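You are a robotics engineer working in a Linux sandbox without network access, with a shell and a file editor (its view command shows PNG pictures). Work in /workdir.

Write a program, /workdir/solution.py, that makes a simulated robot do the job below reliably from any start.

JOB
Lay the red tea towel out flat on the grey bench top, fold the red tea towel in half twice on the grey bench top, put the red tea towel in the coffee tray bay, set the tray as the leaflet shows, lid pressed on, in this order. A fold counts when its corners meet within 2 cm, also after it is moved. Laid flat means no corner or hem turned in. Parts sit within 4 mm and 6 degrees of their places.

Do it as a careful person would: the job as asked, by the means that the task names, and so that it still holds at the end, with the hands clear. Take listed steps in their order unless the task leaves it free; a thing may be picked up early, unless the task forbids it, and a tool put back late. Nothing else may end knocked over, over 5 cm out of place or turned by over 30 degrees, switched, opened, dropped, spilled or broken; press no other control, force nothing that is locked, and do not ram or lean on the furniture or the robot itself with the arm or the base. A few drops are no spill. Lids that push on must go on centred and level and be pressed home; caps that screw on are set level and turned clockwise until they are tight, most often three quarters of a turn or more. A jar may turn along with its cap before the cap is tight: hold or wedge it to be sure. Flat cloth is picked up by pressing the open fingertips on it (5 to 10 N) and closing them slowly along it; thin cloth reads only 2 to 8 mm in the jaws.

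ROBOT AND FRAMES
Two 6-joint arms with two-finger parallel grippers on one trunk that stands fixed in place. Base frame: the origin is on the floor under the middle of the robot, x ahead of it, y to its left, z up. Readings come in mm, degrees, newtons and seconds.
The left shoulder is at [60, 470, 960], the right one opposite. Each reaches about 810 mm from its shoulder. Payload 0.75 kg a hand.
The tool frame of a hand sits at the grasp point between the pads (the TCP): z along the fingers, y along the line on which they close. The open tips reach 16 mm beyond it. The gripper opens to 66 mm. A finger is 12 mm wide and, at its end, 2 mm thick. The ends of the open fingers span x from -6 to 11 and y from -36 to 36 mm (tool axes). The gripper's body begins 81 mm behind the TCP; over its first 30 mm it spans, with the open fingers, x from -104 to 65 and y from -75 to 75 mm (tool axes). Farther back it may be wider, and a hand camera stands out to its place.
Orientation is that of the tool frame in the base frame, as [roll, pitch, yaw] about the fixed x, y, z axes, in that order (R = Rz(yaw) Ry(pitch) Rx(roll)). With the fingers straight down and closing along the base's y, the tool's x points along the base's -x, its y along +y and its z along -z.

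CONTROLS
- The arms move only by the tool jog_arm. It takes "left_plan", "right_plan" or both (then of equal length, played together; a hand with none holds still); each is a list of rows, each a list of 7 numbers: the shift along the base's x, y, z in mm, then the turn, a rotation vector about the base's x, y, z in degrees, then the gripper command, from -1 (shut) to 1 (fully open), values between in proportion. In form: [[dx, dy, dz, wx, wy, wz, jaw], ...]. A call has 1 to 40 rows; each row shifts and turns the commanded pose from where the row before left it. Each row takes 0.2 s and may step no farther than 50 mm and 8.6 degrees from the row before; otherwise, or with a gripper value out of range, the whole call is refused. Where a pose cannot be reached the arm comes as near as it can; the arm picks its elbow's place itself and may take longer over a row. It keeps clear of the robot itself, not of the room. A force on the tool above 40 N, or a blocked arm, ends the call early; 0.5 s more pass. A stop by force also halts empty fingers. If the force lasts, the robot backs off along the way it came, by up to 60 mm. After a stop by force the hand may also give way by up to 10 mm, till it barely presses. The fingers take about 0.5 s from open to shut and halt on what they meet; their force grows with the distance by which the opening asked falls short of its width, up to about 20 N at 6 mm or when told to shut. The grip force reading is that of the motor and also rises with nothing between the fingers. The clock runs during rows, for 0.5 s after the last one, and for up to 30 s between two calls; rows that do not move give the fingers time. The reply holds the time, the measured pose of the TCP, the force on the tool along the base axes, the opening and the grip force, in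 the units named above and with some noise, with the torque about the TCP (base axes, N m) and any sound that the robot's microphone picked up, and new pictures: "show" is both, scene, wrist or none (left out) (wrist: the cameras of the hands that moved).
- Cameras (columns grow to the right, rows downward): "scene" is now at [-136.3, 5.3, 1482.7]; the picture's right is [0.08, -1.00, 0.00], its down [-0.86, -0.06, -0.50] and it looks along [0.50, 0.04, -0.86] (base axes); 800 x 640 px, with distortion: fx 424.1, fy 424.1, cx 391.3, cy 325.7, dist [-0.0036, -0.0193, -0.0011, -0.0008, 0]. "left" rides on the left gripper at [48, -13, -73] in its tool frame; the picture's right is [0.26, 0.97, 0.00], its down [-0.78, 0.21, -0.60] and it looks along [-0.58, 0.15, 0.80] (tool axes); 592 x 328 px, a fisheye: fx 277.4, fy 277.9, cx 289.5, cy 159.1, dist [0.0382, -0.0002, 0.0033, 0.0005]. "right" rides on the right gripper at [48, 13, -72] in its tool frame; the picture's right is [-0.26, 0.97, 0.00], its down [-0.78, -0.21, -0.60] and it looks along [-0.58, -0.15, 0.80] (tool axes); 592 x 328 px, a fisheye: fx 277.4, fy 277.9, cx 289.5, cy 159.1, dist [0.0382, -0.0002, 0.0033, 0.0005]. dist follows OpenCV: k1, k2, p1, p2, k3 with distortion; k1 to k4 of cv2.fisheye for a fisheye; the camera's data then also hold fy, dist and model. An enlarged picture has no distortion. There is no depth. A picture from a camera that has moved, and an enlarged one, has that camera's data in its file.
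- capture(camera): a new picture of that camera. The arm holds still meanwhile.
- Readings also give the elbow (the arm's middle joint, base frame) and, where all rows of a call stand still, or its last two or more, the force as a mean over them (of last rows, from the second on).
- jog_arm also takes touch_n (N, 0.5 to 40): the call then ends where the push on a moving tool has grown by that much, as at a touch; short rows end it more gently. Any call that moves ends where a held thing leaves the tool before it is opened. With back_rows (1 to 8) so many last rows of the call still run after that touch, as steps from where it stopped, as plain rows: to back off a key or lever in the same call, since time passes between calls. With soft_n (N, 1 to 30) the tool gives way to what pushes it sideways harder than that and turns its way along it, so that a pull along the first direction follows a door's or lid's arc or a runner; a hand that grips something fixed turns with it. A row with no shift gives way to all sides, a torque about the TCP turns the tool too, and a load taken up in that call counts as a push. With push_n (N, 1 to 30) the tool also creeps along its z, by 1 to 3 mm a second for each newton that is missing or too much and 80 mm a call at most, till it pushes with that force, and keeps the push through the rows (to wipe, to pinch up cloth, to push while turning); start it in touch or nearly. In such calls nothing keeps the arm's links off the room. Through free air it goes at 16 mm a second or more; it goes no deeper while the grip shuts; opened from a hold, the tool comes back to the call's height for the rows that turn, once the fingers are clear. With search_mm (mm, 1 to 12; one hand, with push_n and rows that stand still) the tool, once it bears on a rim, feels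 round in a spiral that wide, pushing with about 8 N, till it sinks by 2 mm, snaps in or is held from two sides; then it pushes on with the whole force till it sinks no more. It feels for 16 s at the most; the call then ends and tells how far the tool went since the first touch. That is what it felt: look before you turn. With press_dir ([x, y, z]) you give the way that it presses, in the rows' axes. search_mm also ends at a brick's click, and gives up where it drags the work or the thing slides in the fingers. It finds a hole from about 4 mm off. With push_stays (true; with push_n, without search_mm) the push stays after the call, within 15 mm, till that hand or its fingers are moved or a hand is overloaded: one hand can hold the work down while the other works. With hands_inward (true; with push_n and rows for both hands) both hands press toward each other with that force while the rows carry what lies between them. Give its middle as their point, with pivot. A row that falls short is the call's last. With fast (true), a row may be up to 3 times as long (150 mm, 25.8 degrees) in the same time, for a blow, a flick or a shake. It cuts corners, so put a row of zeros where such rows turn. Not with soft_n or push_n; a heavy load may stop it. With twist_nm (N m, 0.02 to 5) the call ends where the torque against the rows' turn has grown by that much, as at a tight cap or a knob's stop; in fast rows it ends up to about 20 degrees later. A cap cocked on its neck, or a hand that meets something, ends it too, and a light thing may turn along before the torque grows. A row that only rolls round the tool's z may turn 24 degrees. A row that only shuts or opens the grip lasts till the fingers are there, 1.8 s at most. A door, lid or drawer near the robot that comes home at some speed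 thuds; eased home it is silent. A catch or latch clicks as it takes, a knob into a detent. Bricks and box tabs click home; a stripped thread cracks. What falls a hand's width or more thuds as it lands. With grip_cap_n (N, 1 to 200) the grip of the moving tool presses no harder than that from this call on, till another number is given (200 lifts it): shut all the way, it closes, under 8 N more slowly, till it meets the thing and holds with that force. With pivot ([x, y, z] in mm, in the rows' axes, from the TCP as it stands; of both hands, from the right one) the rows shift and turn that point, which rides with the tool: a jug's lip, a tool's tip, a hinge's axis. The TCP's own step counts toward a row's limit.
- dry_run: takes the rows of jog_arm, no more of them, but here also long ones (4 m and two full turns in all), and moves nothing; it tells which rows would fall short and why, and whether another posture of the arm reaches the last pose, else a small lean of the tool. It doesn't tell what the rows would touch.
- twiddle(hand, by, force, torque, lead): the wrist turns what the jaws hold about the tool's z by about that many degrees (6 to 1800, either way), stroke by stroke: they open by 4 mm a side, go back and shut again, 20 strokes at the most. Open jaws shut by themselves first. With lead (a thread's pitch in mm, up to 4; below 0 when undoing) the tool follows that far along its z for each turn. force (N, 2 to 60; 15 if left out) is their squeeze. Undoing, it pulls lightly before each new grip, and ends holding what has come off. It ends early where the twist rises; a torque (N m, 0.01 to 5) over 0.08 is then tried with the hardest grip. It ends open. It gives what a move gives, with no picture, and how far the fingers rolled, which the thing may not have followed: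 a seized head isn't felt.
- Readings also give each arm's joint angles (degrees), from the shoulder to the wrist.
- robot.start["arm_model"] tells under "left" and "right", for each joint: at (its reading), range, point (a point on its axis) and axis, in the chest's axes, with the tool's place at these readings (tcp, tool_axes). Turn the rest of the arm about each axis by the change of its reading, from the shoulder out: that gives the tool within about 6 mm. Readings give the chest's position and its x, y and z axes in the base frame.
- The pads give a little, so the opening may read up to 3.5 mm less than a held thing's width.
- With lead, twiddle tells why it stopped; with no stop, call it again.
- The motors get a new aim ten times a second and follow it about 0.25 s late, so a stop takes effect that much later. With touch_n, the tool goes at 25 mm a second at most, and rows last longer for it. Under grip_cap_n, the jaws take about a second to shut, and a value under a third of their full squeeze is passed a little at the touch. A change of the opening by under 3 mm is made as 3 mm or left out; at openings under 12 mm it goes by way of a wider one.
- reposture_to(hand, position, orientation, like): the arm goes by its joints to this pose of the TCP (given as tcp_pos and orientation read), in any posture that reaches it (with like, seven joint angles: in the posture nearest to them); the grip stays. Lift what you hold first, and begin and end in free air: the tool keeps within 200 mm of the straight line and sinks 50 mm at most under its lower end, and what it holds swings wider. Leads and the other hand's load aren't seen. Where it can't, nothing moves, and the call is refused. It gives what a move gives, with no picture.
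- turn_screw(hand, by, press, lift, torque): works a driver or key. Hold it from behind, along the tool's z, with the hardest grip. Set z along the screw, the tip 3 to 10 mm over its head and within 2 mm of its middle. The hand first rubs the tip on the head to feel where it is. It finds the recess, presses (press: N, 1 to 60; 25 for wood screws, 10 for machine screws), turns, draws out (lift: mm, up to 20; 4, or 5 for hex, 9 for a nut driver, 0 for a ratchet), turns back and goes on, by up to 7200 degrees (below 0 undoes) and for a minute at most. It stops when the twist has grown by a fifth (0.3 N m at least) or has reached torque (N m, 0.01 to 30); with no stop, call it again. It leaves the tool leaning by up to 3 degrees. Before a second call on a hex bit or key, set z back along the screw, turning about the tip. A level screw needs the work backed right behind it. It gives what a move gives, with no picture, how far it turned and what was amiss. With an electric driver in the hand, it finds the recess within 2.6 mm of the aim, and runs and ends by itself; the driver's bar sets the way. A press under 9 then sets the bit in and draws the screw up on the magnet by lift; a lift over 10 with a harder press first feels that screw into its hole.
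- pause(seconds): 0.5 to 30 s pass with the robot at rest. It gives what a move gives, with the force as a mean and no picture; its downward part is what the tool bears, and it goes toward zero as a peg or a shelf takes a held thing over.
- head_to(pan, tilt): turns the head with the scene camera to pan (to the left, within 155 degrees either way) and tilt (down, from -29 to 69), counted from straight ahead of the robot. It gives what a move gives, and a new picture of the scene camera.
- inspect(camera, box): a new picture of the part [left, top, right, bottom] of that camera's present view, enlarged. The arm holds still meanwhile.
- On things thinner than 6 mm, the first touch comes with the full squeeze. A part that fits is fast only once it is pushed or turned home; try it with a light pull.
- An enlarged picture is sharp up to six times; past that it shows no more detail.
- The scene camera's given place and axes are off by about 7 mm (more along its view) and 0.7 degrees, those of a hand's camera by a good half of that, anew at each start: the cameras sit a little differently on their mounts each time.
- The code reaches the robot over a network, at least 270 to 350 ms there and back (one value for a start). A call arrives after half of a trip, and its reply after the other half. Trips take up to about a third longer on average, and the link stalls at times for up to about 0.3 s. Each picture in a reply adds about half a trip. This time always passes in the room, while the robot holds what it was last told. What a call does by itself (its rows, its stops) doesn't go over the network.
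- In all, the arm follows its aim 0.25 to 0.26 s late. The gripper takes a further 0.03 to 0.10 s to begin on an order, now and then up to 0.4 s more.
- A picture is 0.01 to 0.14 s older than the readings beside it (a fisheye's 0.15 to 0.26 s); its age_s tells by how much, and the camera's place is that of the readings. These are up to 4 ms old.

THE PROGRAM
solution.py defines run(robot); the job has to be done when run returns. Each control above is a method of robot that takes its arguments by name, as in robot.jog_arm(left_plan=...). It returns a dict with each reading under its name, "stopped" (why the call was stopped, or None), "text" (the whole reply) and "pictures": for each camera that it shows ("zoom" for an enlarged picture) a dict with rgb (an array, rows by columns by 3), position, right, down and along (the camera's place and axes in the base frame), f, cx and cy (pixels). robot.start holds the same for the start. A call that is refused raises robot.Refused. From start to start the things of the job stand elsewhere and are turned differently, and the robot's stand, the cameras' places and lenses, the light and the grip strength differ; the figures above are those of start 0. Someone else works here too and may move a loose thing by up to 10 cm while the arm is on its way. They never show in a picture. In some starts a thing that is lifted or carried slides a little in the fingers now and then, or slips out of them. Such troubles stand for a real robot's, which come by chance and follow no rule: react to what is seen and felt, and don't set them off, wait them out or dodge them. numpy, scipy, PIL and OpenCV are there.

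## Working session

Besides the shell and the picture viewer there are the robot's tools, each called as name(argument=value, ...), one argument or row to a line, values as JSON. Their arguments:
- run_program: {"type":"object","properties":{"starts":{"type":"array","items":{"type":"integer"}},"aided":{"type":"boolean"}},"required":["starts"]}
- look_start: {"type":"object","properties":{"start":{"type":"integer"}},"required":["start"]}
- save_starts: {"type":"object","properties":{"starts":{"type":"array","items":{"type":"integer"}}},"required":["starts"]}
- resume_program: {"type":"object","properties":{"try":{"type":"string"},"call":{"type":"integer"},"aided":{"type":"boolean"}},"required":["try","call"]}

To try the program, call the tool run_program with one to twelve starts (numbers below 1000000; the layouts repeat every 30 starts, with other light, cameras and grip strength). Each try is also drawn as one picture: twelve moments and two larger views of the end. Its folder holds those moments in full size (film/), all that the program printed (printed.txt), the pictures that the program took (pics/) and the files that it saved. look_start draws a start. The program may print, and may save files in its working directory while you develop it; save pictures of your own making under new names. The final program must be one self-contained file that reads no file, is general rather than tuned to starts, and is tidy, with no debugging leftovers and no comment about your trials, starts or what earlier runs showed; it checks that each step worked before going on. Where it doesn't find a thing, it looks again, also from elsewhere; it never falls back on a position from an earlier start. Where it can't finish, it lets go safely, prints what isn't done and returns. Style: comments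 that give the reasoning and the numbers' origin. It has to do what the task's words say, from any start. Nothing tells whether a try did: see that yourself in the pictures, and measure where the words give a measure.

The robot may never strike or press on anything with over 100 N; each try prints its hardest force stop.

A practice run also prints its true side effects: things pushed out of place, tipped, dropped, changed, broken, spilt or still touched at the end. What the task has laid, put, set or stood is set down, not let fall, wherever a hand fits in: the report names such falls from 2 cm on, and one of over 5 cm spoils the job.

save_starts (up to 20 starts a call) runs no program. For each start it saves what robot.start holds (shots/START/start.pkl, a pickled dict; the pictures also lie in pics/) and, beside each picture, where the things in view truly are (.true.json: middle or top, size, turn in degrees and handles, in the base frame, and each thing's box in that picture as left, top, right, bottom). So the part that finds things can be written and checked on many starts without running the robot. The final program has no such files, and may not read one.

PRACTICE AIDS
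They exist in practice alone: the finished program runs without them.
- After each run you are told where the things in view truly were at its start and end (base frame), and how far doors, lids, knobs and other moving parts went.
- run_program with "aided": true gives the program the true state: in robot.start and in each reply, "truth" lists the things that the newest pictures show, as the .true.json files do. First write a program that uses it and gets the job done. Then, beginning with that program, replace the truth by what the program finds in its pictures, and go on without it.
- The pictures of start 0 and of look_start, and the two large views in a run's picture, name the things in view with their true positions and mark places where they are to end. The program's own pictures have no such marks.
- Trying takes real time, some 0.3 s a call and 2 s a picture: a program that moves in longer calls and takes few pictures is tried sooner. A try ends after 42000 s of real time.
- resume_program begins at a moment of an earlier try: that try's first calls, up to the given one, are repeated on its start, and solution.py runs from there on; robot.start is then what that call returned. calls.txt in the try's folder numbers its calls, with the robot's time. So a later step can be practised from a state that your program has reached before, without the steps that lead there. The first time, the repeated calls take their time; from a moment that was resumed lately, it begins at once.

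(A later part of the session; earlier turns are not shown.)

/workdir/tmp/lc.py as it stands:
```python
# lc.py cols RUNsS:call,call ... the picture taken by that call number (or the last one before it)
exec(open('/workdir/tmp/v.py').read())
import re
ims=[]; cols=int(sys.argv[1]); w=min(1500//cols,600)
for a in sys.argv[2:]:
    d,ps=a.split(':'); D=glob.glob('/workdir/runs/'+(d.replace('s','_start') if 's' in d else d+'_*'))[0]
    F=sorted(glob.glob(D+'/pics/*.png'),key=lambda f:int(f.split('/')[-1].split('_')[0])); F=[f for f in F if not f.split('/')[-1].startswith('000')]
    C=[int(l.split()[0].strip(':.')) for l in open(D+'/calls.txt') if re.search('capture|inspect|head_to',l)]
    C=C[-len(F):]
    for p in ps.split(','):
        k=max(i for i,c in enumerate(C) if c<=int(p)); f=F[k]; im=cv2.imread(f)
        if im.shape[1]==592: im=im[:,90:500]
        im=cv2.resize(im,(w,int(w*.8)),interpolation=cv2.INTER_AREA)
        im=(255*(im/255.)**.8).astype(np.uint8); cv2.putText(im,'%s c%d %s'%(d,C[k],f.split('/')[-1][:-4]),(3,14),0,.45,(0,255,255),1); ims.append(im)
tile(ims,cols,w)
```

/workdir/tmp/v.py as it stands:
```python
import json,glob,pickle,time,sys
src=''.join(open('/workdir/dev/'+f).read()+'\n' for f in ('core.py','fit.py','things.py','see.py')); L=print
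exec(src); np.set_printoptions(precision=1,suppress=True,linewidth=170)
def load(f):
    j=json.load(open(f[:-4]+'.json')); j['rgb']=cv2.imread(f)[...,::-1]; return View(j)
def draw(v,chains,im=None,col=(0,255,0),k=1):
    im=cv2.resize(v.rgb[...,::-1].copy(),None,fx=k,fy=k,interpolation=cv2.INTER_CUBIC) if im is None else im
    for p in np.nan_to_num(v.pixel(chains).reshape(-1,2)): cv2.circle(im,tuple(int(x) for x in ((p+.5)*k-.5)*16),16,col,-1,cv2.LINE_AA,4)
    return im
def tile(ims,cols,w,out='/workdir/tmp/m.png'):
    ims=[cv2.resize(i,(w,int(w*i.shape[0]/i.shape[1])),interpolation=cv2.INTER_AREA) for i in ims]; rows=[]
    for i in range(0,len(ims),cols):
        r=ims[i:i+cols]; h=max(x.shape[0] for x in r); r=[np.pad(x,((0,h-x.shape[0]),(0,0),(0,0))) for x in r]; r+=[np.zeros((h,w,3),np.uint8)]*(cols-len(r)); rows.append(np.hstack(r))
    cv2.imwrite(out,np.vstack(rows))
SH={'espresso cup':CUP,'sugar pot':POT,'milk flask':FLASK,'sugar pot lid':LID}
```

run_program(
  starts=[60,61,62,63,64,65,66,67,68,69,70,71],
  aided=false,
)

```text
start 60: the program ran to its end; ended at 6076 s after 2912 calls; force stops 2, the hardest at 40 N; side effects: none; picture: runs/172_start60/film.png
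truly, at the start (base frame, mm): red tea towel middle [454.0, 464.0, 760.0], its own corners [[468.0, 531.0, 741.0], [540.0, 422.0, 748.0], [477.0, 410.0, 784.0], [369.0, 550.0, 741.0]], 27% lying open; grey bench top top [625.0, 160.0, 740.0], turned -90.0 degrees; coffee tray bay top [445.0, 133.0, 745.0], turned -90.0 degrees; espresso cup middle [314.0, -205.0, 777.0], turned -88.0 degrees; espresso cup middle [398.0, -202.0, 777.0], turned -88.0 degrees; espresso cup middle [584.0, -310.0, 777.0], turned 0.0 degrees; espresso cup middle [396.0, -332.0, 775.0], turned -52.0 degrees; sugar pot middle [482.0, -199.0, 779.0], turned -88.0 degrees; milk flask middle [617.0, -209.0, 782.0], turned -23.0 degrees; sugar pot lid middle [485.0, -283.0, 762.0], turned -88.0 degrees; coffee tray middle [445.0, 50.0, 755.0], turned -90.0 degrees; crockery board middle [436.0, -243.0, 744.0], turned -88.0 degrees; leaflet middle [755.0, -30.0, 873.0], turned -90.0 degrees
truly, at the end (base frame, mm): red tea towel middle [489.0, 126.0, 741.0], its own corners [[626.0, -78.0, 741.0], [637.0, 303.0, 759.0], [352.0, 331.0, 742.0], [334.0, -61.0, 741.0]], 99% lying open; grey bench top top [625.0, 160.0, 740.0], turned -90.0 degrees; coffee tray bay top [443.0, 681.0, 745.0], turned -97.0 degrees; espresso cup middle [314.0, -205.0, 777.0], turned -88.0 degrees; espresso cup middle [398.0, -202.0, 777.0], turned -88.0 degrees; espresso cup middle [584.0, -310.0, 777.0], turned 0.0 degrees; espresso cup middle [396.0, -332.0, 775.0], turned -52.0 degrees; sugar pot middle [482.0, -199.0, 779.0], turned -88.0 degrees; milk flask middle [617.0, -209.0, 782.0], turned -23.0 degrees; sugar pot lid middle [485.0, -283.0, 762.0], turned -88.0 degrees; coffee tray middle [432.0,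 598.0, 755.0], turned -97.0 degrees
After 420 s, the towel's far end does not lie flat. Starting the towel again.
After 525 s, no tip of the triangle lies free. Starting the towel again.
After 842 s, the towel's far end does not lie flat. Starting the towel again.
After 1090 s, the cloth could not be pinched. Starting the towel again.
After 1271 s, the towel left the fingers. Starting the towel again.
After 1422 s, the towel left the fingers. Starting the towel again.
After 1501 s, no tip of the triangle lies free. Starting the towel again.
After 1574 s, no tip of the triangle lies free. Starting the towel again.
After 1759 s, the near hem does not lie free. Starting the towel again.
After 2475 s, the towel's far end does not lie flat. Starting the towel again.
After 3146 s, the second fold is askew (25 mm). Starting the towel again.
After 3854 s, the towel's far end does not lie flat. Starting the towel again.
After 4056 s, the cloth could not be pinched. Starting the towel again.
After 4181 s, the towel left the fingers. Starting the towel again.
After 4333 s, the towel left the fingers. Starting the towel again.
After 4684 s, the first fold is askew (24 mm). Starting the towel again.
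After 4844 s, no tip of the triangle lies free. Starting the towel again.
After 4920 s, no tip of the triangle lies free. Starting the towel again.
After 4998 s, no tip of the triangle lies free. Starting the towel again.
After 5520 s, the towel's far end does not lie flat. Starting the towel again.
After 6052 s, the towel's far end does not lie flat. Starting the towel again.
Stopped: the towel would not come out right. Not done: lay the towel flat, fold it twice and put it in the bay; put the tray back; set the tray.

start 61: the program ran to its end; ended at 2266 s after 1117 calls; force stops 0; side effects: none; picture: runs/172_start61/film.png
truly, at the start (base frame, mm): red tea towel middle [506.0, 326.0, 760.0], its own corners [[509.0, 397.0, 745.0], [605.0, 336.0, 757.0], [520.0, 271.0, 787.0], [401.0, 370.0, 741.0]], 27% lying open; grey bench top top [675.0, 10.0, 740.0], turned -90.0 degrees; coffee tray bay top [495.0, -17.0, 745.0], turned -90.0 degrees; espresso cup middle [366.0, -399.0, 777.0], turned -55.0 degrees; espresso cup middle [449.0, -348.0, 777.0], turned -90.0 degrees; espresso cup middle [624.0, -481.0, 774.0], turned -118.0 degrees; espresso cup middle [449.0, -432.0, 777.0], turned -90.0 degrees; sugar pot middle [522.0, -352.0, 779.0], turned 76.0 degrees; milk flask middle [631.0, -339.0, 786.0], turned -46.0 degrees; sugar pot lid middle [533.0, -432.0, 762.0], turned -90.0 degrees; coffee tray middle [495.0, -100.0, 755.0], turned -90.0 degrees; crockery board middle [485.0, -390.0, 744.0], turned -90.0 degrees
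truly, at the end (base frame, mm): red tea towel middle [520.0, -18.0, 749.0], its own corners [[612.0, -87.0, 747.0], [605.0, -97.0, 752.0], [612.0, -95.0, 748.0], [614.0, -85.0, 748.0]], 27% lying open; grey bench top top [675.0, 10.0, 740.0], turned -90.0 degrees; coffee tray bay top [521.0, -16.0, 745.0], turned -94.0 degrees; espresso cup middle [435.0, -150.0, 775.0], turned -24.0 degrees; espresso cup middle [512.0, -155.0, 775.0], turned -71.0 degrees; espresso cup middle [430.0, -227.0, 775.0], turned -80.0 degrees; espresso cup middle [506.0, -233.0, 775.0], turned -62.0 degrees; sugar pot middle [587.0, -161.0, 777.0], turned 97.0 degrees; milk flask middle [583.0, -239.0, 784.0], turned -32.0 degrees; sugar pot lid middle [587.0, -161.0, 817.0], turned -63.0 degrees
truly, parts that move: brown carton back bottom flap turns from 90 (shut) to 0 (open) degrees: 0 at the start, 0 to 0 on the way, 0 at the end; brown carton front bottom flap turns from 90 (shut) to 0 (open) degrees: 0 at the start, 0 to 0 on the way, 0 at the end; brown carton left bottom flap turns from 90 (shut) to 0 (open) degrees: 0 at the start, 0 to 0 on the way, 0 at the end; brown carton right bottom flap turns from 90 (shut) to 0 (open) degrees: -0 at the start, -0 to -0 on the way, -0 at the end
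After 346 s, a corner could not be scooped up. Starting the towel again.
After 504 s, the towel left the fingers. Starting the towel again.
After 638 s, the near hem does not lie free. Starting the towel again.

start 62: the program ran to its end; ended at 4335 s after 2215 calls; force stops 0; side effects: none; picture: runs/172_start62/film.png
truly, at the start (base frame, mm): red tea towel middle [332.0, 327.0, 761.0], its own corners [[353.0, 397.0, 743.0], [428.0, 305.0, 763.0], [341.0, 194.0, 741.0], [248.0, 415.0, 741.0]], 26% lying open; grey bench top top [575.0, 10.0, 740.0], turned -90.0 degrees; coffee tray bay top [395.0, -17.0, 745.0], turned -90.0 degrees; espresso cup middle [280.0, -345.0, 777.0], turned -94.0 degrees; espresso cup middle [364.0, -351.0, 777.0], turned -94.0 degrees; espresso cup middle [275.0, -429.0, 777.0], turned -94.0 degrees; espresso cup middle [345.0, -438.0, 777.0], turned 4.0 degrees; sugar pot middle [448.0, -356.0, 779.0], turned -94.0 degrees; milk flask middle [535.0, -395.0, 786.0], turned 73.0 degrees; sugar pot lid middle [455.0, -427.0, 762.0], turned 178.0 degrees; coffee tray middle [395.0, -100.0, 755.0], turned -90.0 degrees; crockery board middle [397.0, -395.0, 744.0], turned -94.0 degrees; leaflet middle [705.0, -180.0, 873.0], turned -90.0 degrees
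truly, at the end (base frame, mm): red tea towel middle [407.0, -12.0, 751.0], its own corners [[505.0, -70.0, 747.0], [494.0, -88.0, 747.0], [507.0, -82.0, 747.0], [503.0, -69.0, 749.0]], 27% lying open; grey bench top top [575.0, 10.0, 740.0], turned -90.0 degrees; coffee tray bay top [399.0, -15.0, 745.0], turned -90.0 degrees; espresso cup middle [399.0, -231.0, 775.0], turned -104.0 degrees; espresso cup middle [398.0, -154.0, 775.0], turned -69.0 degrees; espresso cup middle [322.0, -231.0, 775.0], turned -143.0 degrees; espresso cup middle [322.0, -153.0, 775.0], turned 51.0 degrees; sugar pot middle [476.0, -155.0, 777.0], turned -72.0 degrees; milk flask middle [477.0, -232.0, 784.0], turned 96.0 degrees; sugar pot lid middle [476.0, -155.0, 816.0], turned -150.0 degrees; crockery board middle [397.0, -395.0, 744.0], turned -94.0 degrees
After 165 s, no tip of the triangle lies free. Starting the towel again.
After 228 s, no tip of the triangle lies free. Starting the towel again.
After 820 s, the second fold is askew (34 mm). Starting the towel again.
After 1026 s, the near hem does not lie free. Starting the towel again.
After 1706 s, the first fold is askew (72 mm). Starting the towel again.
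After 2083 s, a corner could not be scooped up. Starting the towel again.
After 2403 s, a corner could not be scooped up. Starting the towel again.
After 2945 s, the first fold is askew (23 mm). Starting the towel again.

start 63: the program ran to its end; ended at 6148 s after 3020 calls; force stops 0; side effects: none; picture: runs/172_start63/film.png
truly, at the start (base frame, mm): red tea towel middle [438.0, 255.0, 762.0], its own corners [[495.0, 318.0, 759.0], [527.0, 190.0, 765.0], [367.0, 120.0, 741.0], [398.0, 354.0, 742.0]], 29% lying open; grey bench top top [625.0, -40.0, 740.0], turned -90.0 degrees; coffee tray bay top [445.0, -67.0, 745.0], turned -90.0 degrees; espresso cup middle [338.0, -392.0, 777.0], turned -92.0 degrees; espresso cup middle [422.0, -396.0, 777.0], turned -92.0 degrees; espresso cup middle [337.0, -486.0, 777.0], turned -120.0 degrees; espresso cup middle [419.0, -480.0, 777.0], turned -92.0 degrees; sugar pot middle [506.0, -399.0, 779.0], turned -92.0 degrees; milk flask middle [600.0, -443.0, 786.0], turned -97.0 degrees; sugar pot lid middle [503.0, -483.0, 762.0], turned -92.0 degrees; coffee tray middle [445.0, -150.0, 755.0], turned -90.0 degrees; crockery board middle [456.0, -439.0, 744.0], turned -92.0 degrees
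truly, at the end (base frame, mm): red tea towel middle [443.0, -39.0, 752.0], its own corners [[535.0, -110.0, 752.0], [540.0, -99.0, 752.0], [535.0, -109.0, 747.0], [524.0, -109.0, 753.0]], 24% lying open; grey bench top top [625.0, -40.0, 740.0], turned -90.0 degrees; coffee tray bay top [450.0, -42.0, 745.0], turned -91.0 degrees; espresso cup middle [375.0, -179.0, 777.0], turned -63.0 degrees; espresso cup middle [447.0, -181.0, 775.0], turned -67.0 degrees; espresso cup middle [338.0, -486.0, 777.0], turned -120.0 degrees; espresso cup middle [240.0, -237.0, 769.0], turned -81.0 degrees; sugar pot middle [523.0, -183.0, 777.0], turned -69.0 degrees; milk flask middle [523.0, -260.0, 784.0], turned -64.0 degrees; sugar pot lid middle [523.0, -183.0, 816.0], turned -58.0 degrees; crockery board middle [457.0, -439.0, 744.0], turned -92.0 degrees
After 921 s, the corners do not meet (29 mm). Starting the towel again.
After 1070 s, no tip of the triangle lies free. Starting the towel again.
After 1232 s, the towel does not show four corners. Starting the towel again.
After 1542 s, the near hem does not lie free. Starting the towel again.
After 2628 s, the second fold is askew (59 mm). Starting the towel again.
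After 3140 s, a corner could not be scooped up. Starting the towel again.
After 3817 s, the towel does not lie flat. Starting the towel again.
After 4682 s, the fold came apart on the way (24 mm). Starting the towel again.
Stopped: the white cup is not in its place. Not done: set the tray.

start 64: the program ran to its end; ended at 2352 s after 1185 calls; force stops 1, the hardest at 40 N; side effects: none; picture: runs/172_start64/film.png
truly, at the start (base frame, mm): red tea towel middle [457.0, 397.0, 759.0], its own corners [[452.0, 465.0, 741.0], [556.0, 372.0, 765.0], [495.0, 297.0, 768.0], [366.0, 450.0, 743.0]], 29% lying open; grey bench top top [625.0, 110.0, 740.0], turned -90.0 degrees; coffee tray bay top [445.0, 83.0, 745.0], turned -90.0 degrees; espresso cup middle [327.0, -249.0, 777.0], turned -89.0 degrees; espresso cup middle [411.0, -247.0, 777.0], turned -89.0 degrees; espresso cup middle [383.0, -381.0, 774.0], turned 131.0 degrees; espresso cup middle [594.0, -331.0, 777.0], turned 117.0 degrees; sugar pot middle [495.0, -246.0, 779.0], turned -89.0 degrees; milk flask middle [600.0, -241.0, 786.0], turned -24.0 degrees; sugar pot lid middle [496.0, -330.0, 762.0], turned -89.0 degrees; coffee tray middle [445.0, 0.0, 755.0], turned -90.0 degrees; crockery board middle [447.0, -289.0, 744.0], turned -89.0 degrees; leaflet middle [764.0, -97.0, 873.0], turned -89.0 degrees
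truly, at the end (base frame, mm): red tea towel middle [434.0, 86.0, 750.0], its own corners [[528.0, 20.0, 753.0], [508.0, 26.0, 750.0], [519.0, 8.0, 750.0], [526.0, 17.0, 752.0]], 26% lying open; grey bench top top [625.0, 110.0, 740.0], turned -90.0 degrees; coffee tray bay top [445.0, 89.0, 745.0], turned -91.0 degrees; espresso cup middle [366.0, -49.0, 775.0], turned -77.0 degrees; espresso cup middle [442.0, -51.0, 775.0], turned -72.0 degrees; espresso cup middle [365.0, -126.0, 775.0], turned 167.0 degrees; espresso cup middle [594.0, -331.0, 777.0], turned 117.0 degrees; sugar pot middle [520.0, -52.0, 777.0], turned -72.0 degrees; milk flask middle [519.0, -128.0, 784.0], turned -11.0 degrees; sugar pot lid middle [520.0, -52.0, 816.0], turned -62.0 degrees
After 251 s, the towel left the fingers. Starting the towel again.
After 371 s, the towel left the fingers. Starting the towel again.
After 992 s, the towel does not lie flat. Starting the towel again.

start 65: the program ran to its end; ended at 2095 s after 1056 calls; force stops 0; side effects: none; picture: runs/172_start65/film.png
truly, at the start (base frame, mm): red tea towel middle [324.0, 334.0, 760.0], its own corners [[370.0, 402.0, 741.0], [414.0, 282.0, 761.0], [206.0, 214.0, 741.0], [286.0, 436.0, 742.0]], 29% lying open; grey bench top top [575.0, 10.0, 740.0], turned -90.0 degrees; coffee tray bay top [395.0, -17.0, 745.0], turned -90.0 degrees; espresso cup middle [265.0, -348.0, 777.0], turned -90.0 degrees; espresso cup middle [349.0, -348.0, 777.0], turned -90.0 degrees; espresso cup middle [265.0, -432.0, 777.0], turned -90.0 degrees; espresso cup middle [350.0, -441.0, 777.0], turned 134.0 degrees; sugar pot middle [433.0, -348.0, 779.0], turned -90.0 degrees; milk flask middle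 [532.0, -397.0, 786.0], turned -167.0 degrees; sugar pot lid middle [470.0, -477.0, 759.0], turned 105.0 degrees; coffee tray middle [395.0, -100.0, 755.0], turned -90.0 degrees; crockery board middle [385.0, -390.0, 744.0], turned -90.0 degrees; leaflet middle [711.0, -218.0, 873.0], turned -91.0 degrees
truly, at the end (base frame, mm): red tea towel middle [401.0, 268.0, 749.0], its own corners [[505.0, 209.0, 748.0], [499.0, 200.0, 749.0], [491.0, 201.0, 752.0], [501.0, 205.0, 747.0]], 27% lying open; grey bench top top [575.0, 10.0, 740.0], turned -90.0 degrees; coffee tray bay top [402.0, 259.0, 745.0], turned -91.0 degrees; espresso cup middle [265.0, -348.0, 777.0], turned -90.0 degrees; espresso cup middle [349.0, -348.0, 777.0], turned -90.0 degrees; espresso cup middle [265.0, -432.0, 777.0], turned -90.0 degrees; espresso cup middle [350.0, -441.0, 777.0], turned 134.0 degrees; sugar pot middle [433.0, -348.0, 779.0], turned -90.0 degrees; milk flask middle [532.0, -397.0, 786.0], turned -167.0 degrees; sugar pot lid middle [470.0, -477.0, 759.0], turned 105.0 degrees; coffee tray middle [400.0, 176.0, 755.0], turned -91.0 degrees; leaflet middle [713.0, -218.0, 873.0], turned -91.0 degrees; crockery board middle [385.0, -390.0, 744.0], turned -90.0 degrees
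After 218 s, the towel left the fingers. Starting the towel again.
After 306 s, the towel left the fingers. Starting the towel again.
After 994 s, the corners do not meet (26 mm). Starting the towel again.
Stopped: the tray would not slide back. Not done: put the tray back; set the tray.

start 66: the program ran to its end; ended at 3136 s after 1506 calls; force stops 0; side effects: none; picture: runs/172_start66/film.png
truly, at the start (base frame, mm): red tea towel middle [418.0, 301.0, 760.0], its own corners [[425.0, 365.0, 741.0], [528.0, 279.0, 758.0], [436.0, 148.0, 741.0], [334.0, 353.0, 743.0]], 31% lying open; grey bench top top [575.0, 60.0, 740.0], turned -90.0 degrees; coffee tray bay top [395.0, 33.0, 745.0], turned -90.0 degrees; espresso cup middle [265.0, -298.0, 777.0], turned -90.0 degrees; espresso cup middle [349.0, -298.0, 777.0], turned -90.0 degrees; espresso cup middle [265.0, -382.0, 777.0], turned -90.0 degrees; espresso cup middle [349.0, -382.0, 777.0], turned -90.0 degrees; sugar pot middle [433.0, -298.0, 779.0], turned -90.0 degrees; milk flask middle [531.0, -344.0, 786.0], turned 66.0 degrees; sugar pot lid middle [436.0, -410.0, 762.0], turned -176.0 degrees; coffee tray middle [395.0, -50.0, 755.0], turned -90.0 degrees; crockery board middle [385.0, -340.0, 744.0], turned -90.0 degrees
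truly, at the end (base frame, mm): red tea towel middle [392.0, 59.0, 750.0], its own corners [[496.0, -3.0, 748.0], [488.0, -6.0, 753.0], [481.0, -3.0, 753.0], [492.0, -8.0, 747.0]], 27% lying open; grey bench top top [575.0, 60.0, 740.0], turned -90.0 degrees; coffee tray bay top [388.0, 55.0, 745.0], turned -91.0 degrees; espresso cup middle [386.0, -163.0, 775.0], turned -81.0 degrees; espresso cup middle [387.0, -84.0, 775.0], turned -72.0 degrees; espresso cup middle [309.0, -162.0, 775.0], turned -125.0 degrees; espresso cup middle [308.0, -83.0, 775.0], turned -51.0 degrees; sugar pot middle [462.0, -87.0, 777.0], turned -64.0 degrees; milk flask middle [461.0, -164.0, 784.0], turned 87.0 degrees; sugar pot lid middle [462.0, -87.0, 816.0], turned -141.0 degrees
After 429 s, a corner could not be scooped up. Starting the towel again.
After 1028 s, a corner could not be scooped up. Starting the towel again.
After 1397 s, a corner could not be scooped up. Starting the towel again.
After 1588 s, the near hem does not lie free. Starting the towel again.

start 67: the program ran to its end; ended at 6299 s after 3125 calls; force stops 0; side effects: none; picture: runs/172_start67/film.png
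truly, at the start (base frame, mm): red tea towel middle [429.0, 237.0, 763.0], its own corners [[457.0, 295.0, 756.0], [516.0, 193.0, 782.0], [414.0, 199.0, 805.0], [359.0, 314.0, 742.0]], 23% lying open; grey bench top top [575.0, -40.0, 740.0], turned -90.0 degrees; coffee tray bay top [395.0, -67.0, 745.0], turned -90.0 degrees; espresso cup middle [289.0, -430.0, 777.0], turned 126.0 degrees; espresso cup middle [364.0, -399.0, 777.0], turned -88.0 degrees; espresso cup middle [298.0, -531.0, 774.0], turned -76.0 degrees; espresso cup middle [387.0, -483.0, 777.0], turned -109.0 degrees; sugar pot middle [448.0, -396.0, 779.0], turned -88.0 degrees; milk flask middle [529.0, -394.0, 786.0], turned -88.0 degrees; sugar pot lid middle [487.0, -486.0, 762.0], turned 32.0 degrees; coffee tray middle [395.0, -150.0, 755.0], turned -90.0 degrees; crockery board middle [401.0, -440.0, 744.0], turned -88.0 degrees; leaflet middle [708.0, -238.0, 873.0], turned -91.0 degrees
truly, at the end (base frame, mm): red tea towel middle [461.0, 19.0, 746.0], its own corners [[631.0, 166.0, 741.0], [413.0, -109.0, 756.0], [281.0, -61.0, 741.0], [345.0, 167.0, 745.0]], 69% lying open; grey bench top top [575.0, -40.0, 740.0], turned -90.0 degrees; coffee tray bay top [411.0, 496.0, 745.0], turned -84.0 degrees; espresso cup middle [289.0, -430.0, 777.0], turned 126.0 degrees; espresso cup middle [364.0, -399.0, 777.0], turned -88.0 degrees; espresso cup middle [298.0, -531.0, 774.0], turned -76.0 degrees; espresso cup middle [387.0, -483.0, 777.0], turned -109.0 degrees; sugar pot middle [448.0, -396.0, 779.0], turned -88.0 degrees; milk flask middle [529.0, -394.0, 786.0], turned -88.0 degrees; sugar pot lid middle [487.0, -486.0, 762.0], turned 32.0 degrees; crockery board middle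 [401.0, -440.0, 744.0], turned -88.0 degrees; coffee tray middle [419.0, 413.0, 755.0], turned -84.0 degrees
After 218 s, the towel left the fingers. Starting the towel again.
After 961 s, a corner could not be scooped up. Starting the towel again.
After 1256 s, a corner could not be scooped up. Starting the towel again.
After 1616 s, a corner could not be scooped up. Starting the towel again.
After 2189 s, a corner could not be scooped up. Starting the towel again.
After 2699 s, a corner could not be scooped up. Starting the towel again.
After 3332 s, a corner could not be scooped up. Starting the towel again.
After 4026 s, the corners do not meet (18 mm). Starting the towel again.
After 4854 s, the first fold is askew (38 mm). Starting the towel again.
After 5894 s, the corners do not meet (28 mm). Starting the towel again.
After 6274 s, a corner could not be scooped up. Starting the towel again.
Stopped: the towel would not come out right. Not done: lay the towel flat, fold it twice and put it in the bay; put the tray back; set the tray.

start 68: the program ran to its end; ended at 4145 s after 2013 calls; force stops 0; side effects: none; picture: runs/172_start68/film.png
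truly, at the start (base frame, mm): red tea towel middle [406.0, 372.0, 760.0], its own corners [[417.0, 431.0, 741.0], [490.0, 313.0, 759.0], [400.0, 327.0, 794.0], [354.0, 485.0, 741.0]], 26% lying open; grey bench top top [625.0, 60.0, 740.0], turned -90.0 degrees; coffee tray bay top [445.0, 33.0, 745.0], turned -90.0 degrees; espresso cup middle [315.0, -298.0, 777.0], turned -90.0 degrees; espresso cup middle [402.0, -279.0, 777.0], turned -177.0 degrees; espresso cup middle [311.0, -395.0, 777.0], turned -123.0 degrees; espresso cup middle [399.0, -382.0, 777.0], turned -90.0 degrees; sugar pot middle [483.0, -298.0, 779.0], turned -90.0 degrees; milk flask middle [616.0, -301.0, 782.0], turned -84.0 degrees; sugar pot lid middle [546.0, -425.0, 760.0], turned -144.0 degrees; coffee tray middle [445.0, -50.0, 755.0], turned -90.0 degrees
truly, at the end (base frame, mm): red tea towel middle [422.0, 30.0, 749.0], its own corners [[512.0, -38.0, 753.0], [524.0, -27.0, 747.0], [524.0, -27.0, 749.0], [519.0, -39.0, 747.0]], 28% lying open; grey bench top top [625.0, 60.0, 740.0], turned -90.0 degrees; coffee tray bay top [430.0, 32.0, 745.0], turned -86.0 degrees; espresso cup middle [363.0, -114.0, 775.0], turned -72.0 degrees; espresso cup middle [442.0, -107.0, 775.0], turned -163.0 degrees; espresso cup middle [371.0, -191.0, 775.0], turned -138.0 degrees; espresso cup middle [399.0, -382.0, 777.0], turned -90.0 degrees; sugar pot middle [516.0, -102.0, 777.0], turned -66.0 degrees; milk flask middle [524.0, -179.0, 784.0], turned -71.0 degrees; sugar pot lid middle [516.0, -102.0, 817.0], turned -107.0 degrees
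After 213 s, the towel left the fingers. Starting the towel again.
After 720 s, the second fold is askew (72 mm). Starting the towel again.
After 1094 s, a corner could not be scooped up. Starting the towel again.
After 1290 s, the towel left the fingers. Starting the towel again.
After 1779 s, the first fold is askew (57 mm). Starting the towel again.
After 2018 s, the towel left the fingers. Starting the towel again.
After 2468 s, the second fold is askew (56 mm). Starting the towel again.
After 2714 s, the towel left the fingers. Starting the towel again.
After 2849 s, the near hem does not lie free. Starting the towel again.

start 69: the program ran to its end; ended at 6161 s after 3044 calls; force stops 0; side effects: none; picture: runs/172_start69/film.png
truly, at the start (base frame, mm): red tea towel middle [477.0, 296.0, 763.0], its own corners [[499.0, 344.0, 741.0], [571.0, 237.0, 761.0], [451.0, 289.0, 802.0], [436.0, 391.0, 741.0]], 27% lying open; grey bench top top [625.0, 10.0, 740.0], turned -90.0 degrees; coffee tray bay top [445.0, -17.0, 745.0], turned -90.0 degrees; espresso cup middle [315.0, -348.0, 777.0], turned -90.0 degrees; espresso cup middle [399.0, -348.0, 777.0], turned -90.0 degrees; espresso cup middle [323.0, -441.0, 777.0], turned -73.0 degrees; espresso cup middle [447.0, -428.0, 777.0], turned 95.0 degrees; sugar pot middle [483.0, -348.0, 779.0], turned -90.0 degrees; milk flask middle [546.0, -363.0, 786.0], turned 88.0 degrees; sugar pot lid middle [545.0, -440.0, 762.0], turned -10.0 degrees; coffee tray middle [445.0, -100.0, 755.0], turned -90.0 degrees; crockery board middle [435.0, -390.0, 744.0], turned -90.0 degrees
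truly, at the end (base frame, mm): red tea towel middle [485.0, 26.0, 747.0], its own corners [[349.0, 165.0, 742.0], [340.0, -43.0, 741.0], [539.0, -189.0, 746.0], [642.0, 154.0, 743.0]], 68% lying open; grey bench top top [625.0, 10.0, 740.0], turned -90.0 degrees; coffee tray bay top [445.0, 528.0, 745.0], turned -92.0 degrees; espresso cup middle [315.0, -348.0, 777.0], turned -90.0 degrees; espresso cup middle [399.0, -348.0, 777.0], turned -90.0 degrees; espresso cup middle [323.0, -441.0, 777.0], turned -73.0 degrees; espresso cup middle [447.0, -428.0, 777.0], turned 95.0 degrees; sugar pot middle [483.0, -348.0, 779.0], turned -90.0 degrees; milk flask middle [546.0, -363.0, 786.0], turned 88.0 degrees; sugar pot lid middle [545.0, -440.0, 762.0], turned -10.0 degrees; coffee tray middle [442.0, 445.0, 755.0], turned -92.0 degrees; crockery board middle [435.0, -390.0, 744.0], turned -90.0 degrees
After 619 s, the first fold is askew (22 mm). Starting the towel again.
After 1129 s, a corner could not be scooped up. Starting the towel again.
After 1699 s, the second fold is askew (66 mm). Starting the towel again.
After 1849 s, no tip of the triangle lies free. Starting the towel again.
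After 1984 s, the near hem does not lie free. Starting the towel again.
After 2851 s, a corner could not be scooped up. Starting the towel again.
After 3381 s, a corner could not be scooped up. Starting the towel again.
After 3827 s, a corner could not be scooped up. Starting the towel again.
After 4382 s, a corner could not be scooped up. Starting the towel again.
After 4494 s, no tip of the triangle lies free. Starting the towel again.
After 4753 s, a corner could not be scooped up. Starting the towel again.
After 5437 s, the second fold is askew (31 mm). Starting the towel again.
After 5788 s, a corner could not be scooped up. Starting the towel again.
After 6136 s, a corner could not be scooped up. Starting the towel again.
Stopped: the towel would not come out right. Not done: lay the towel flat, fold it twice and put it in the bay; put the tray back; set the tray.

start 70: the program ran to its end; ended at 6203 s after 3102 calls; force stops 1, the hardest at 40 N; side effects: none; picture: runs/172_start70/film.png
truly, at the start (base frame, mm): red tea towel middle [483.0, 353.0, 762.0], its own corners [[497.0, 419.0, 754.0], [570.0, 294.0, 763.0], [440.0, 199.0, 741.0], [410.0, 477.0, 743.0]], 33% lying open; grey bench top top [625.0, 60.0, 740.0], turned -90.0 degrees; coffee tray bay top [445.0, 33.0, 745.0], turned -90.0 degrees; espresso cup middle [321.0, -307.0, 777.0], turned -89.0 degrees; espresso cup middle [405.0, -305.0, 777.0], turned -89.0 degrees; espresso cup middle [323.0, -391.0, 777.0], turned -89.0 degrees; espresso cup middle [407.0, -389.0, 777.0], turned -89.0 degrees; sugar pot middle [489.0, -303.0, 779.0], turned -89.0 degrees; milk flask middle [595.0, -293.0, 786.0], turned -53.0 degrees; sugar pot lid middle [614.0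, -390.0, 761.0], turned 87.0 degrees; coffee tray middle [445.0, -50.0, 755.0], turned -90.0 degrees; crockery board middle [442.0, -346.0, 744.0], turned -89.0 degrees
truly, at the end (base frame, mm): red tea towel middle [400.0, 30.0, 744.0], its own corners [[482.0, 221.0, 741.0], [470.0, -162.0, 741.0], [469.0, -157.0, 743.0], [469.0, 214.0, 751.0]], 51% lying open; grey bench top top [625.0, 60.0, 740.0], turned -90.0 degrees; coffee tray bay top [458.0, 587.0, 745.0], turned -89.0 degrees; espresso cup middle [321.0, -307.0, 777.0], turned -89.0 degrees; espresso cup middle [405.0, -305.0, 777.0], turned -89.0 degrees; espresso cup middle [323.0, -391.0, 777.0], turned -89.0 degrees; espresso cup middle [407.0, -389.0, 777.0], turned -89.0 degrees; sugar pot middle [489.0, -303.0, 779.0], turned -89.0 degrees; milk flask middle [595.0, -293.0, 786.0], turned -53.0 degrees; sugar pot lid middle [614.0, -390.0, 761.0], turned 87.0 degrees; coffee tray middle [460.0, 504.0, 755.0], turned -89.0 degrees
After 418 s, the first fold is askew (18 mm). Starting the towel again.
After 1513 s, the first fold is askew (23 mm). Starting the towel again.
After 2214 s, the first fold is askew (31 mm). Starting the towel again.
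After 2412 s, the towel left the fingers. Starting the towel again.
After 3100 s, the towel does not lie flat. Starting the towel again.
After 3280 s, no tip of the triangle lies free. Starting the towel again.
After 3535 s, a corner could not be scooped up. Starting the towel again.
After 3651 s, no tip of the triangle lies free. Starting the towel again.
After 4082 s, a corner could not be scooped up. Starting the towel again.
After 4193 s, no tip of the triangle lies free. Starting the towel again.
After 4834 s, the towel does not lie flat. Starting the towel again.
After 5551 s, the towel does not lie flat. Starting the towel again.
After 6178 s, the first fold is askew (28 mm). Starting the towel again.
Stopped: the towel would not come out right. Not done: lay the towel flat, fold it twice and put it in the bay; put the tray back; set the tray.

start 71: the program ran to its end; ended at 1225 s after 593 calls; force stops 0; side effects: none; picture: runs/172_start71/film.png
truly, at the start (base frame, mm): red tea towel middle [463.0, 347.0, 761.0], its own corners [[455.0, 422.0, 741.0], [562.0, 357.0, 761.0], [490.0, 294.0, 781.0], [375.0, 415.0, 741.0]], 26% lying open; grey bench top top [625.0, 110.0, 740.0], turned -90.0 degrees; coffee tray bay top [445.0, 83.0, 745.0], turned -90.0 degrees; espresso cup middle [315.0, -248.0, 777.0], turned -90.0 degrees; espresso cup middle [399.0, -248.0, 777.0], turned -90.0 degrees; espresso cup middle [315.0, -332.0, 777.0], turned -90.0 degrees; espresso cup middle [399.0, -332.0, 777.0], turned -90.0 degrees; sugar pot middle [483.0, -248.0, 779.0], turned -90.0 degrees; milk flask middle [592.0, -292.0, 786.0], turned -24.0 degrees; sugar pot lid middle [475.0, -372.0, 761.0], turned -86.0 degrees; coffee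 tray middle [445.0, 0.0, 755.0], turned -90.0 degrees; crockery board middle [435.0, -290.0, 744.0], turned -90.0 degrees
truly, at the end (base frame, mm): red tea towel middle [439.0, 74.0, 749.0], its own corners [[541.0, 15.0, 749.0], [537.0, 7.0, 750.0], [526.0, 7.0, 752.0], [542.0, 12.0, 747.0]], 26% lying open; grey bench top top [625.0, 110.0, 740.0], turned -90.0 degrees; coffee tray bay top [444.0, 76.0, 745.0], turned -90.0 degrees; espresso cup middle [446.0, -141.0, 775.0], turned -92.0 degrees; espresso cup middle [445.0, -64.0, 775.0], turned -75.0 degrees; espresso cup middle [370.0, -142.0, 775.0], turned -69.0 degrees; espresso cup middle [368.0, -65.0, 775.0], turned -58.0 degrees; sugar pot middle [522.0, -64.0, 777.0], turned -73.0 degrees; milk flask middle [522.0, -140.0, 784.0], turned -5.0 degrees; sugar pot lid middle [522.0, -64.0, 816.0], turned -55.0 degrees
```

```bash
cd /workdir; ls runs/172_start64 runs/172_start64/film; ls runs/172_start64/pics | wc -l; head -30 runs/172_start64/calls.txt | cut -c1-200; df -h /workdir | tail -1
```

```text
runs/172_start64:
calls.txt
film
film.png
pics
printed.txt
solution.py

runs/172_start64/film:
00_0s.png
01_98s.png
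02_191s.png
03_459s.png
04_733s.png
05_947s.png
06_1252s.png
07_1553s.png
08_1684s.png
09_1790s.png
10_1958s.png
11_2352s.png
692
1 4.7 s jog_arm
2 6.1 s head_to
3 7.4 s inspect
4 9.6 s head_to
5 10.6 s capture
6 11.0 s inspect
7 15.8 s jog_arm
8 16.0 s capture
9 16.4 s capture
10 18.2 s jog_arm
11 20.2 s jog_arm
12 24.0 s jog_arm
13 25.8 s jog_arm
14 26.1 s capture
15 27.4 s jog_arm
16 31.6 s jog_arm
17 33.6 s jog_arm
18 36.6 s jog_arm
19 40.6 s jog_arm
20 45.7 s jog_arm
21 49.7 s jog_arm
22 51.4 s pause
23 51.7 s inspect
24 54.4 s jog_arm
25 56.1 s pause
26 57.9 s jog_arm
27 58.2 s capture
28 59.8 s jog_arm
29 60.0 s capture
30 61.4 s jog_arm
/dev/vda        252G   15G   68G  18% /
```

```bash
cd /workdir; cat tmp/lf.py; cat tmp/en.py | head -30; cat tmp/mont.py; ls runs/172_start64/pics | grep png | tail -30 | tr '\n' ' '; tail -32 runs/172_start64/calls.txt | tr '\n' ';'; cat runs/172_start64/pics/$(ls runs/172_start64/pics | grep json | tail -1)
```

```text
# lf.py cols RUNsS:call,... full hand pictures
exec(open('/workdir/tmp/lc.py').read().replace("if im.shape[1]==592: im=im[:,90:500]","pass").replace("int(w*.8)","int(w*im.shape[0]/im.shape[1])").replace("min(1500//cols,600)","1500//cols").replace("INTER_AREA","INTER_CUBIC"))
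import sys,re,glob,json
sys.path.insert(0,'/workdir/tmp')
from f import *
exec(open('/workdir/tmp/v.py').read())
def pics(D):
    F=sorted(glob.glob(D+'/pics/*.png'),key=lambda f:int(f.split('/')[-1].split('_')[0])); F=[f for f in F if not f.split('/')[-1].startswith('000')]
    C=[int(l.split()[0]) for l in open(D+'/calls.txt') if re.search('capture|inspect|head_to',l)]; return dict(zip(C[-len(F):],F))
def load(f):
    j=json.load(open(f[:-4]+'.json')); j['rgb']=cv2.imread(f)[...,::-1]; return View(j)
if __name__=='__main__':
  bad=[];good=[]
  for D in sorted(glob.glob('/workdir/runs/16[89]_*')):
    P=pics(D); first=True
    for l in open(D+'/log.txt'):
        if 'DRAGGED' in l: first=True
        m=re.match(r'(\d+) +trace r.*entry (\d+) off (\S+).*: (.*) w ([\d.]+)',l)
        if m and first:
            first=False; k=len(m[4].split()); cs=[c for c in P if c<=int(m[1])]; v=load(P[cs[-k-1]])
            A=np.column_stack([unit([-.26,.97,0]),unit([-.78,-.21,-.6]),unit([-.58,-.15,.8])]); R=v.axes@A.T; p=v.position-R@vec(48,13,-72); tip=p+lower_finger(R)
            im=sample(v,v.rgb,grid(tip+vec(50,45,0),vec(-1,0,0),vec(0,-1,0),60,75))[...,::-1].copy()
            cv2.line(im,(75,110),(75,110-54-int(m[3])),(0,255,0)); cv2.putText(im,'%s %s %s'%(D[-2:],m[2],m[4].split()[0]),(2,10),0,.35,(0,255,255))
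            (good if .3<float(m[5])<10 else bad).append(im)
  print(len(bad),len(good)); bad+=[bad[0]*0]*(-len(bad)%10)
  tile(bad+good[:40],10,150)
import sys,cv2,numpy as np
def mont(ims,cols,w=None):
    if w: ims=[cv2.resize(i,(w,int(i.shape[0]*w/i.shape[1])),interpolation=cv2.INTER_AREA) for i in ims]
    h=max(i.shape[0] for i in ims); w=max(i.shape[1] for i in ims)
    rows=(len(ims)+cols-1)//cols
    o=np.zeros((rows*h,cols*w,3),np.uint8)
    for k,i in enumerate(ims):
        r,c=divmod(k,cols); o[r*h:r*h+i.shape[0],c*w:c*w+i.shape[1]]=i
    return o
if __name__=='__main__':
    out,cols,w=sys.argv[1],int(sys.argv[2]),int(sys.argv[3])
    ims=[]
    for f in sys.argv[4:]:
        i=cv2.imread(f); cv2.putText(i,f.split('/')[-1][:-4],(5,18),0,0.6,(0,255,255),2); ims.append(i)
    cv2.imwrite(out,mont(ims,cols,w or None))
904_scene.png 913_scene.png 914_zoom.png 916_left.png 918_left.png 919_left.png 924_left.png 936_scene.png 937_zoom.png 938_scene.png 939_zoom.png 940_zoom.png 942_left.png 944_left.png 945_zoom.png 955_zoom.png 964_zoom.png 966_scene.png 967_zoom.png 968_zoom.png 969_scene.png 970_zoom.png 971_zoom.png 972_zoom.png 974_right.png 975_right.png 978_right.png 985_right.png 989_right.png 990_zoom.png 1154 2289.6 s inspect;1155 2291.2 s inspect;1156 2292.0 s inspect;1157 2297.4 s inspect;1158 2301.8 s jog_arm;1159 2302.1 s capture;1160 2302.6 s capture;1161 2304.5 s jog_arm;1162 2304.8 s capture;1163 2306.2 s jog_arm;1164 2308.1 s jog_arm;1165 2309.2 s jog_arm;1166 2311.1 s jog_arm;1167 2316.6 s jog_arm;1168 2316.8 s capture;1169 2324.6 s jog_arm;1170 2326.8 s jog_arm;1171 2327.0 s capture;1172 2331.5 s inspect;1173 2333.2 s jog_arm;1174 2334.4 s jog_arm;1175 2335.6 s jog_arm;1176 2336.8 s jog_arm;1177 2338.0 s jog_arm;1178 2339.2 s jog_arm;1179 2340.3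 s jog_arm;1180 2341.5 s jog_arm;1181 2343.6 s jog_arm;1182 2345.8 s jog_arm;1183 2350.3 s jog_arm;1184 2350.6 s inspect;1185 2352.1 s inspect;{"position": [-128.7, -25.4, 1496.0], "right": [-0.3088, -0.9511, 0.0], "down": [-0.7281, 0.2364, -0.6435], "along": [0.612, -0.1987, -0.7655], "f": 2900.3, "cx": 947.3, "cy": 441.0, "age_s": 0.029}
```

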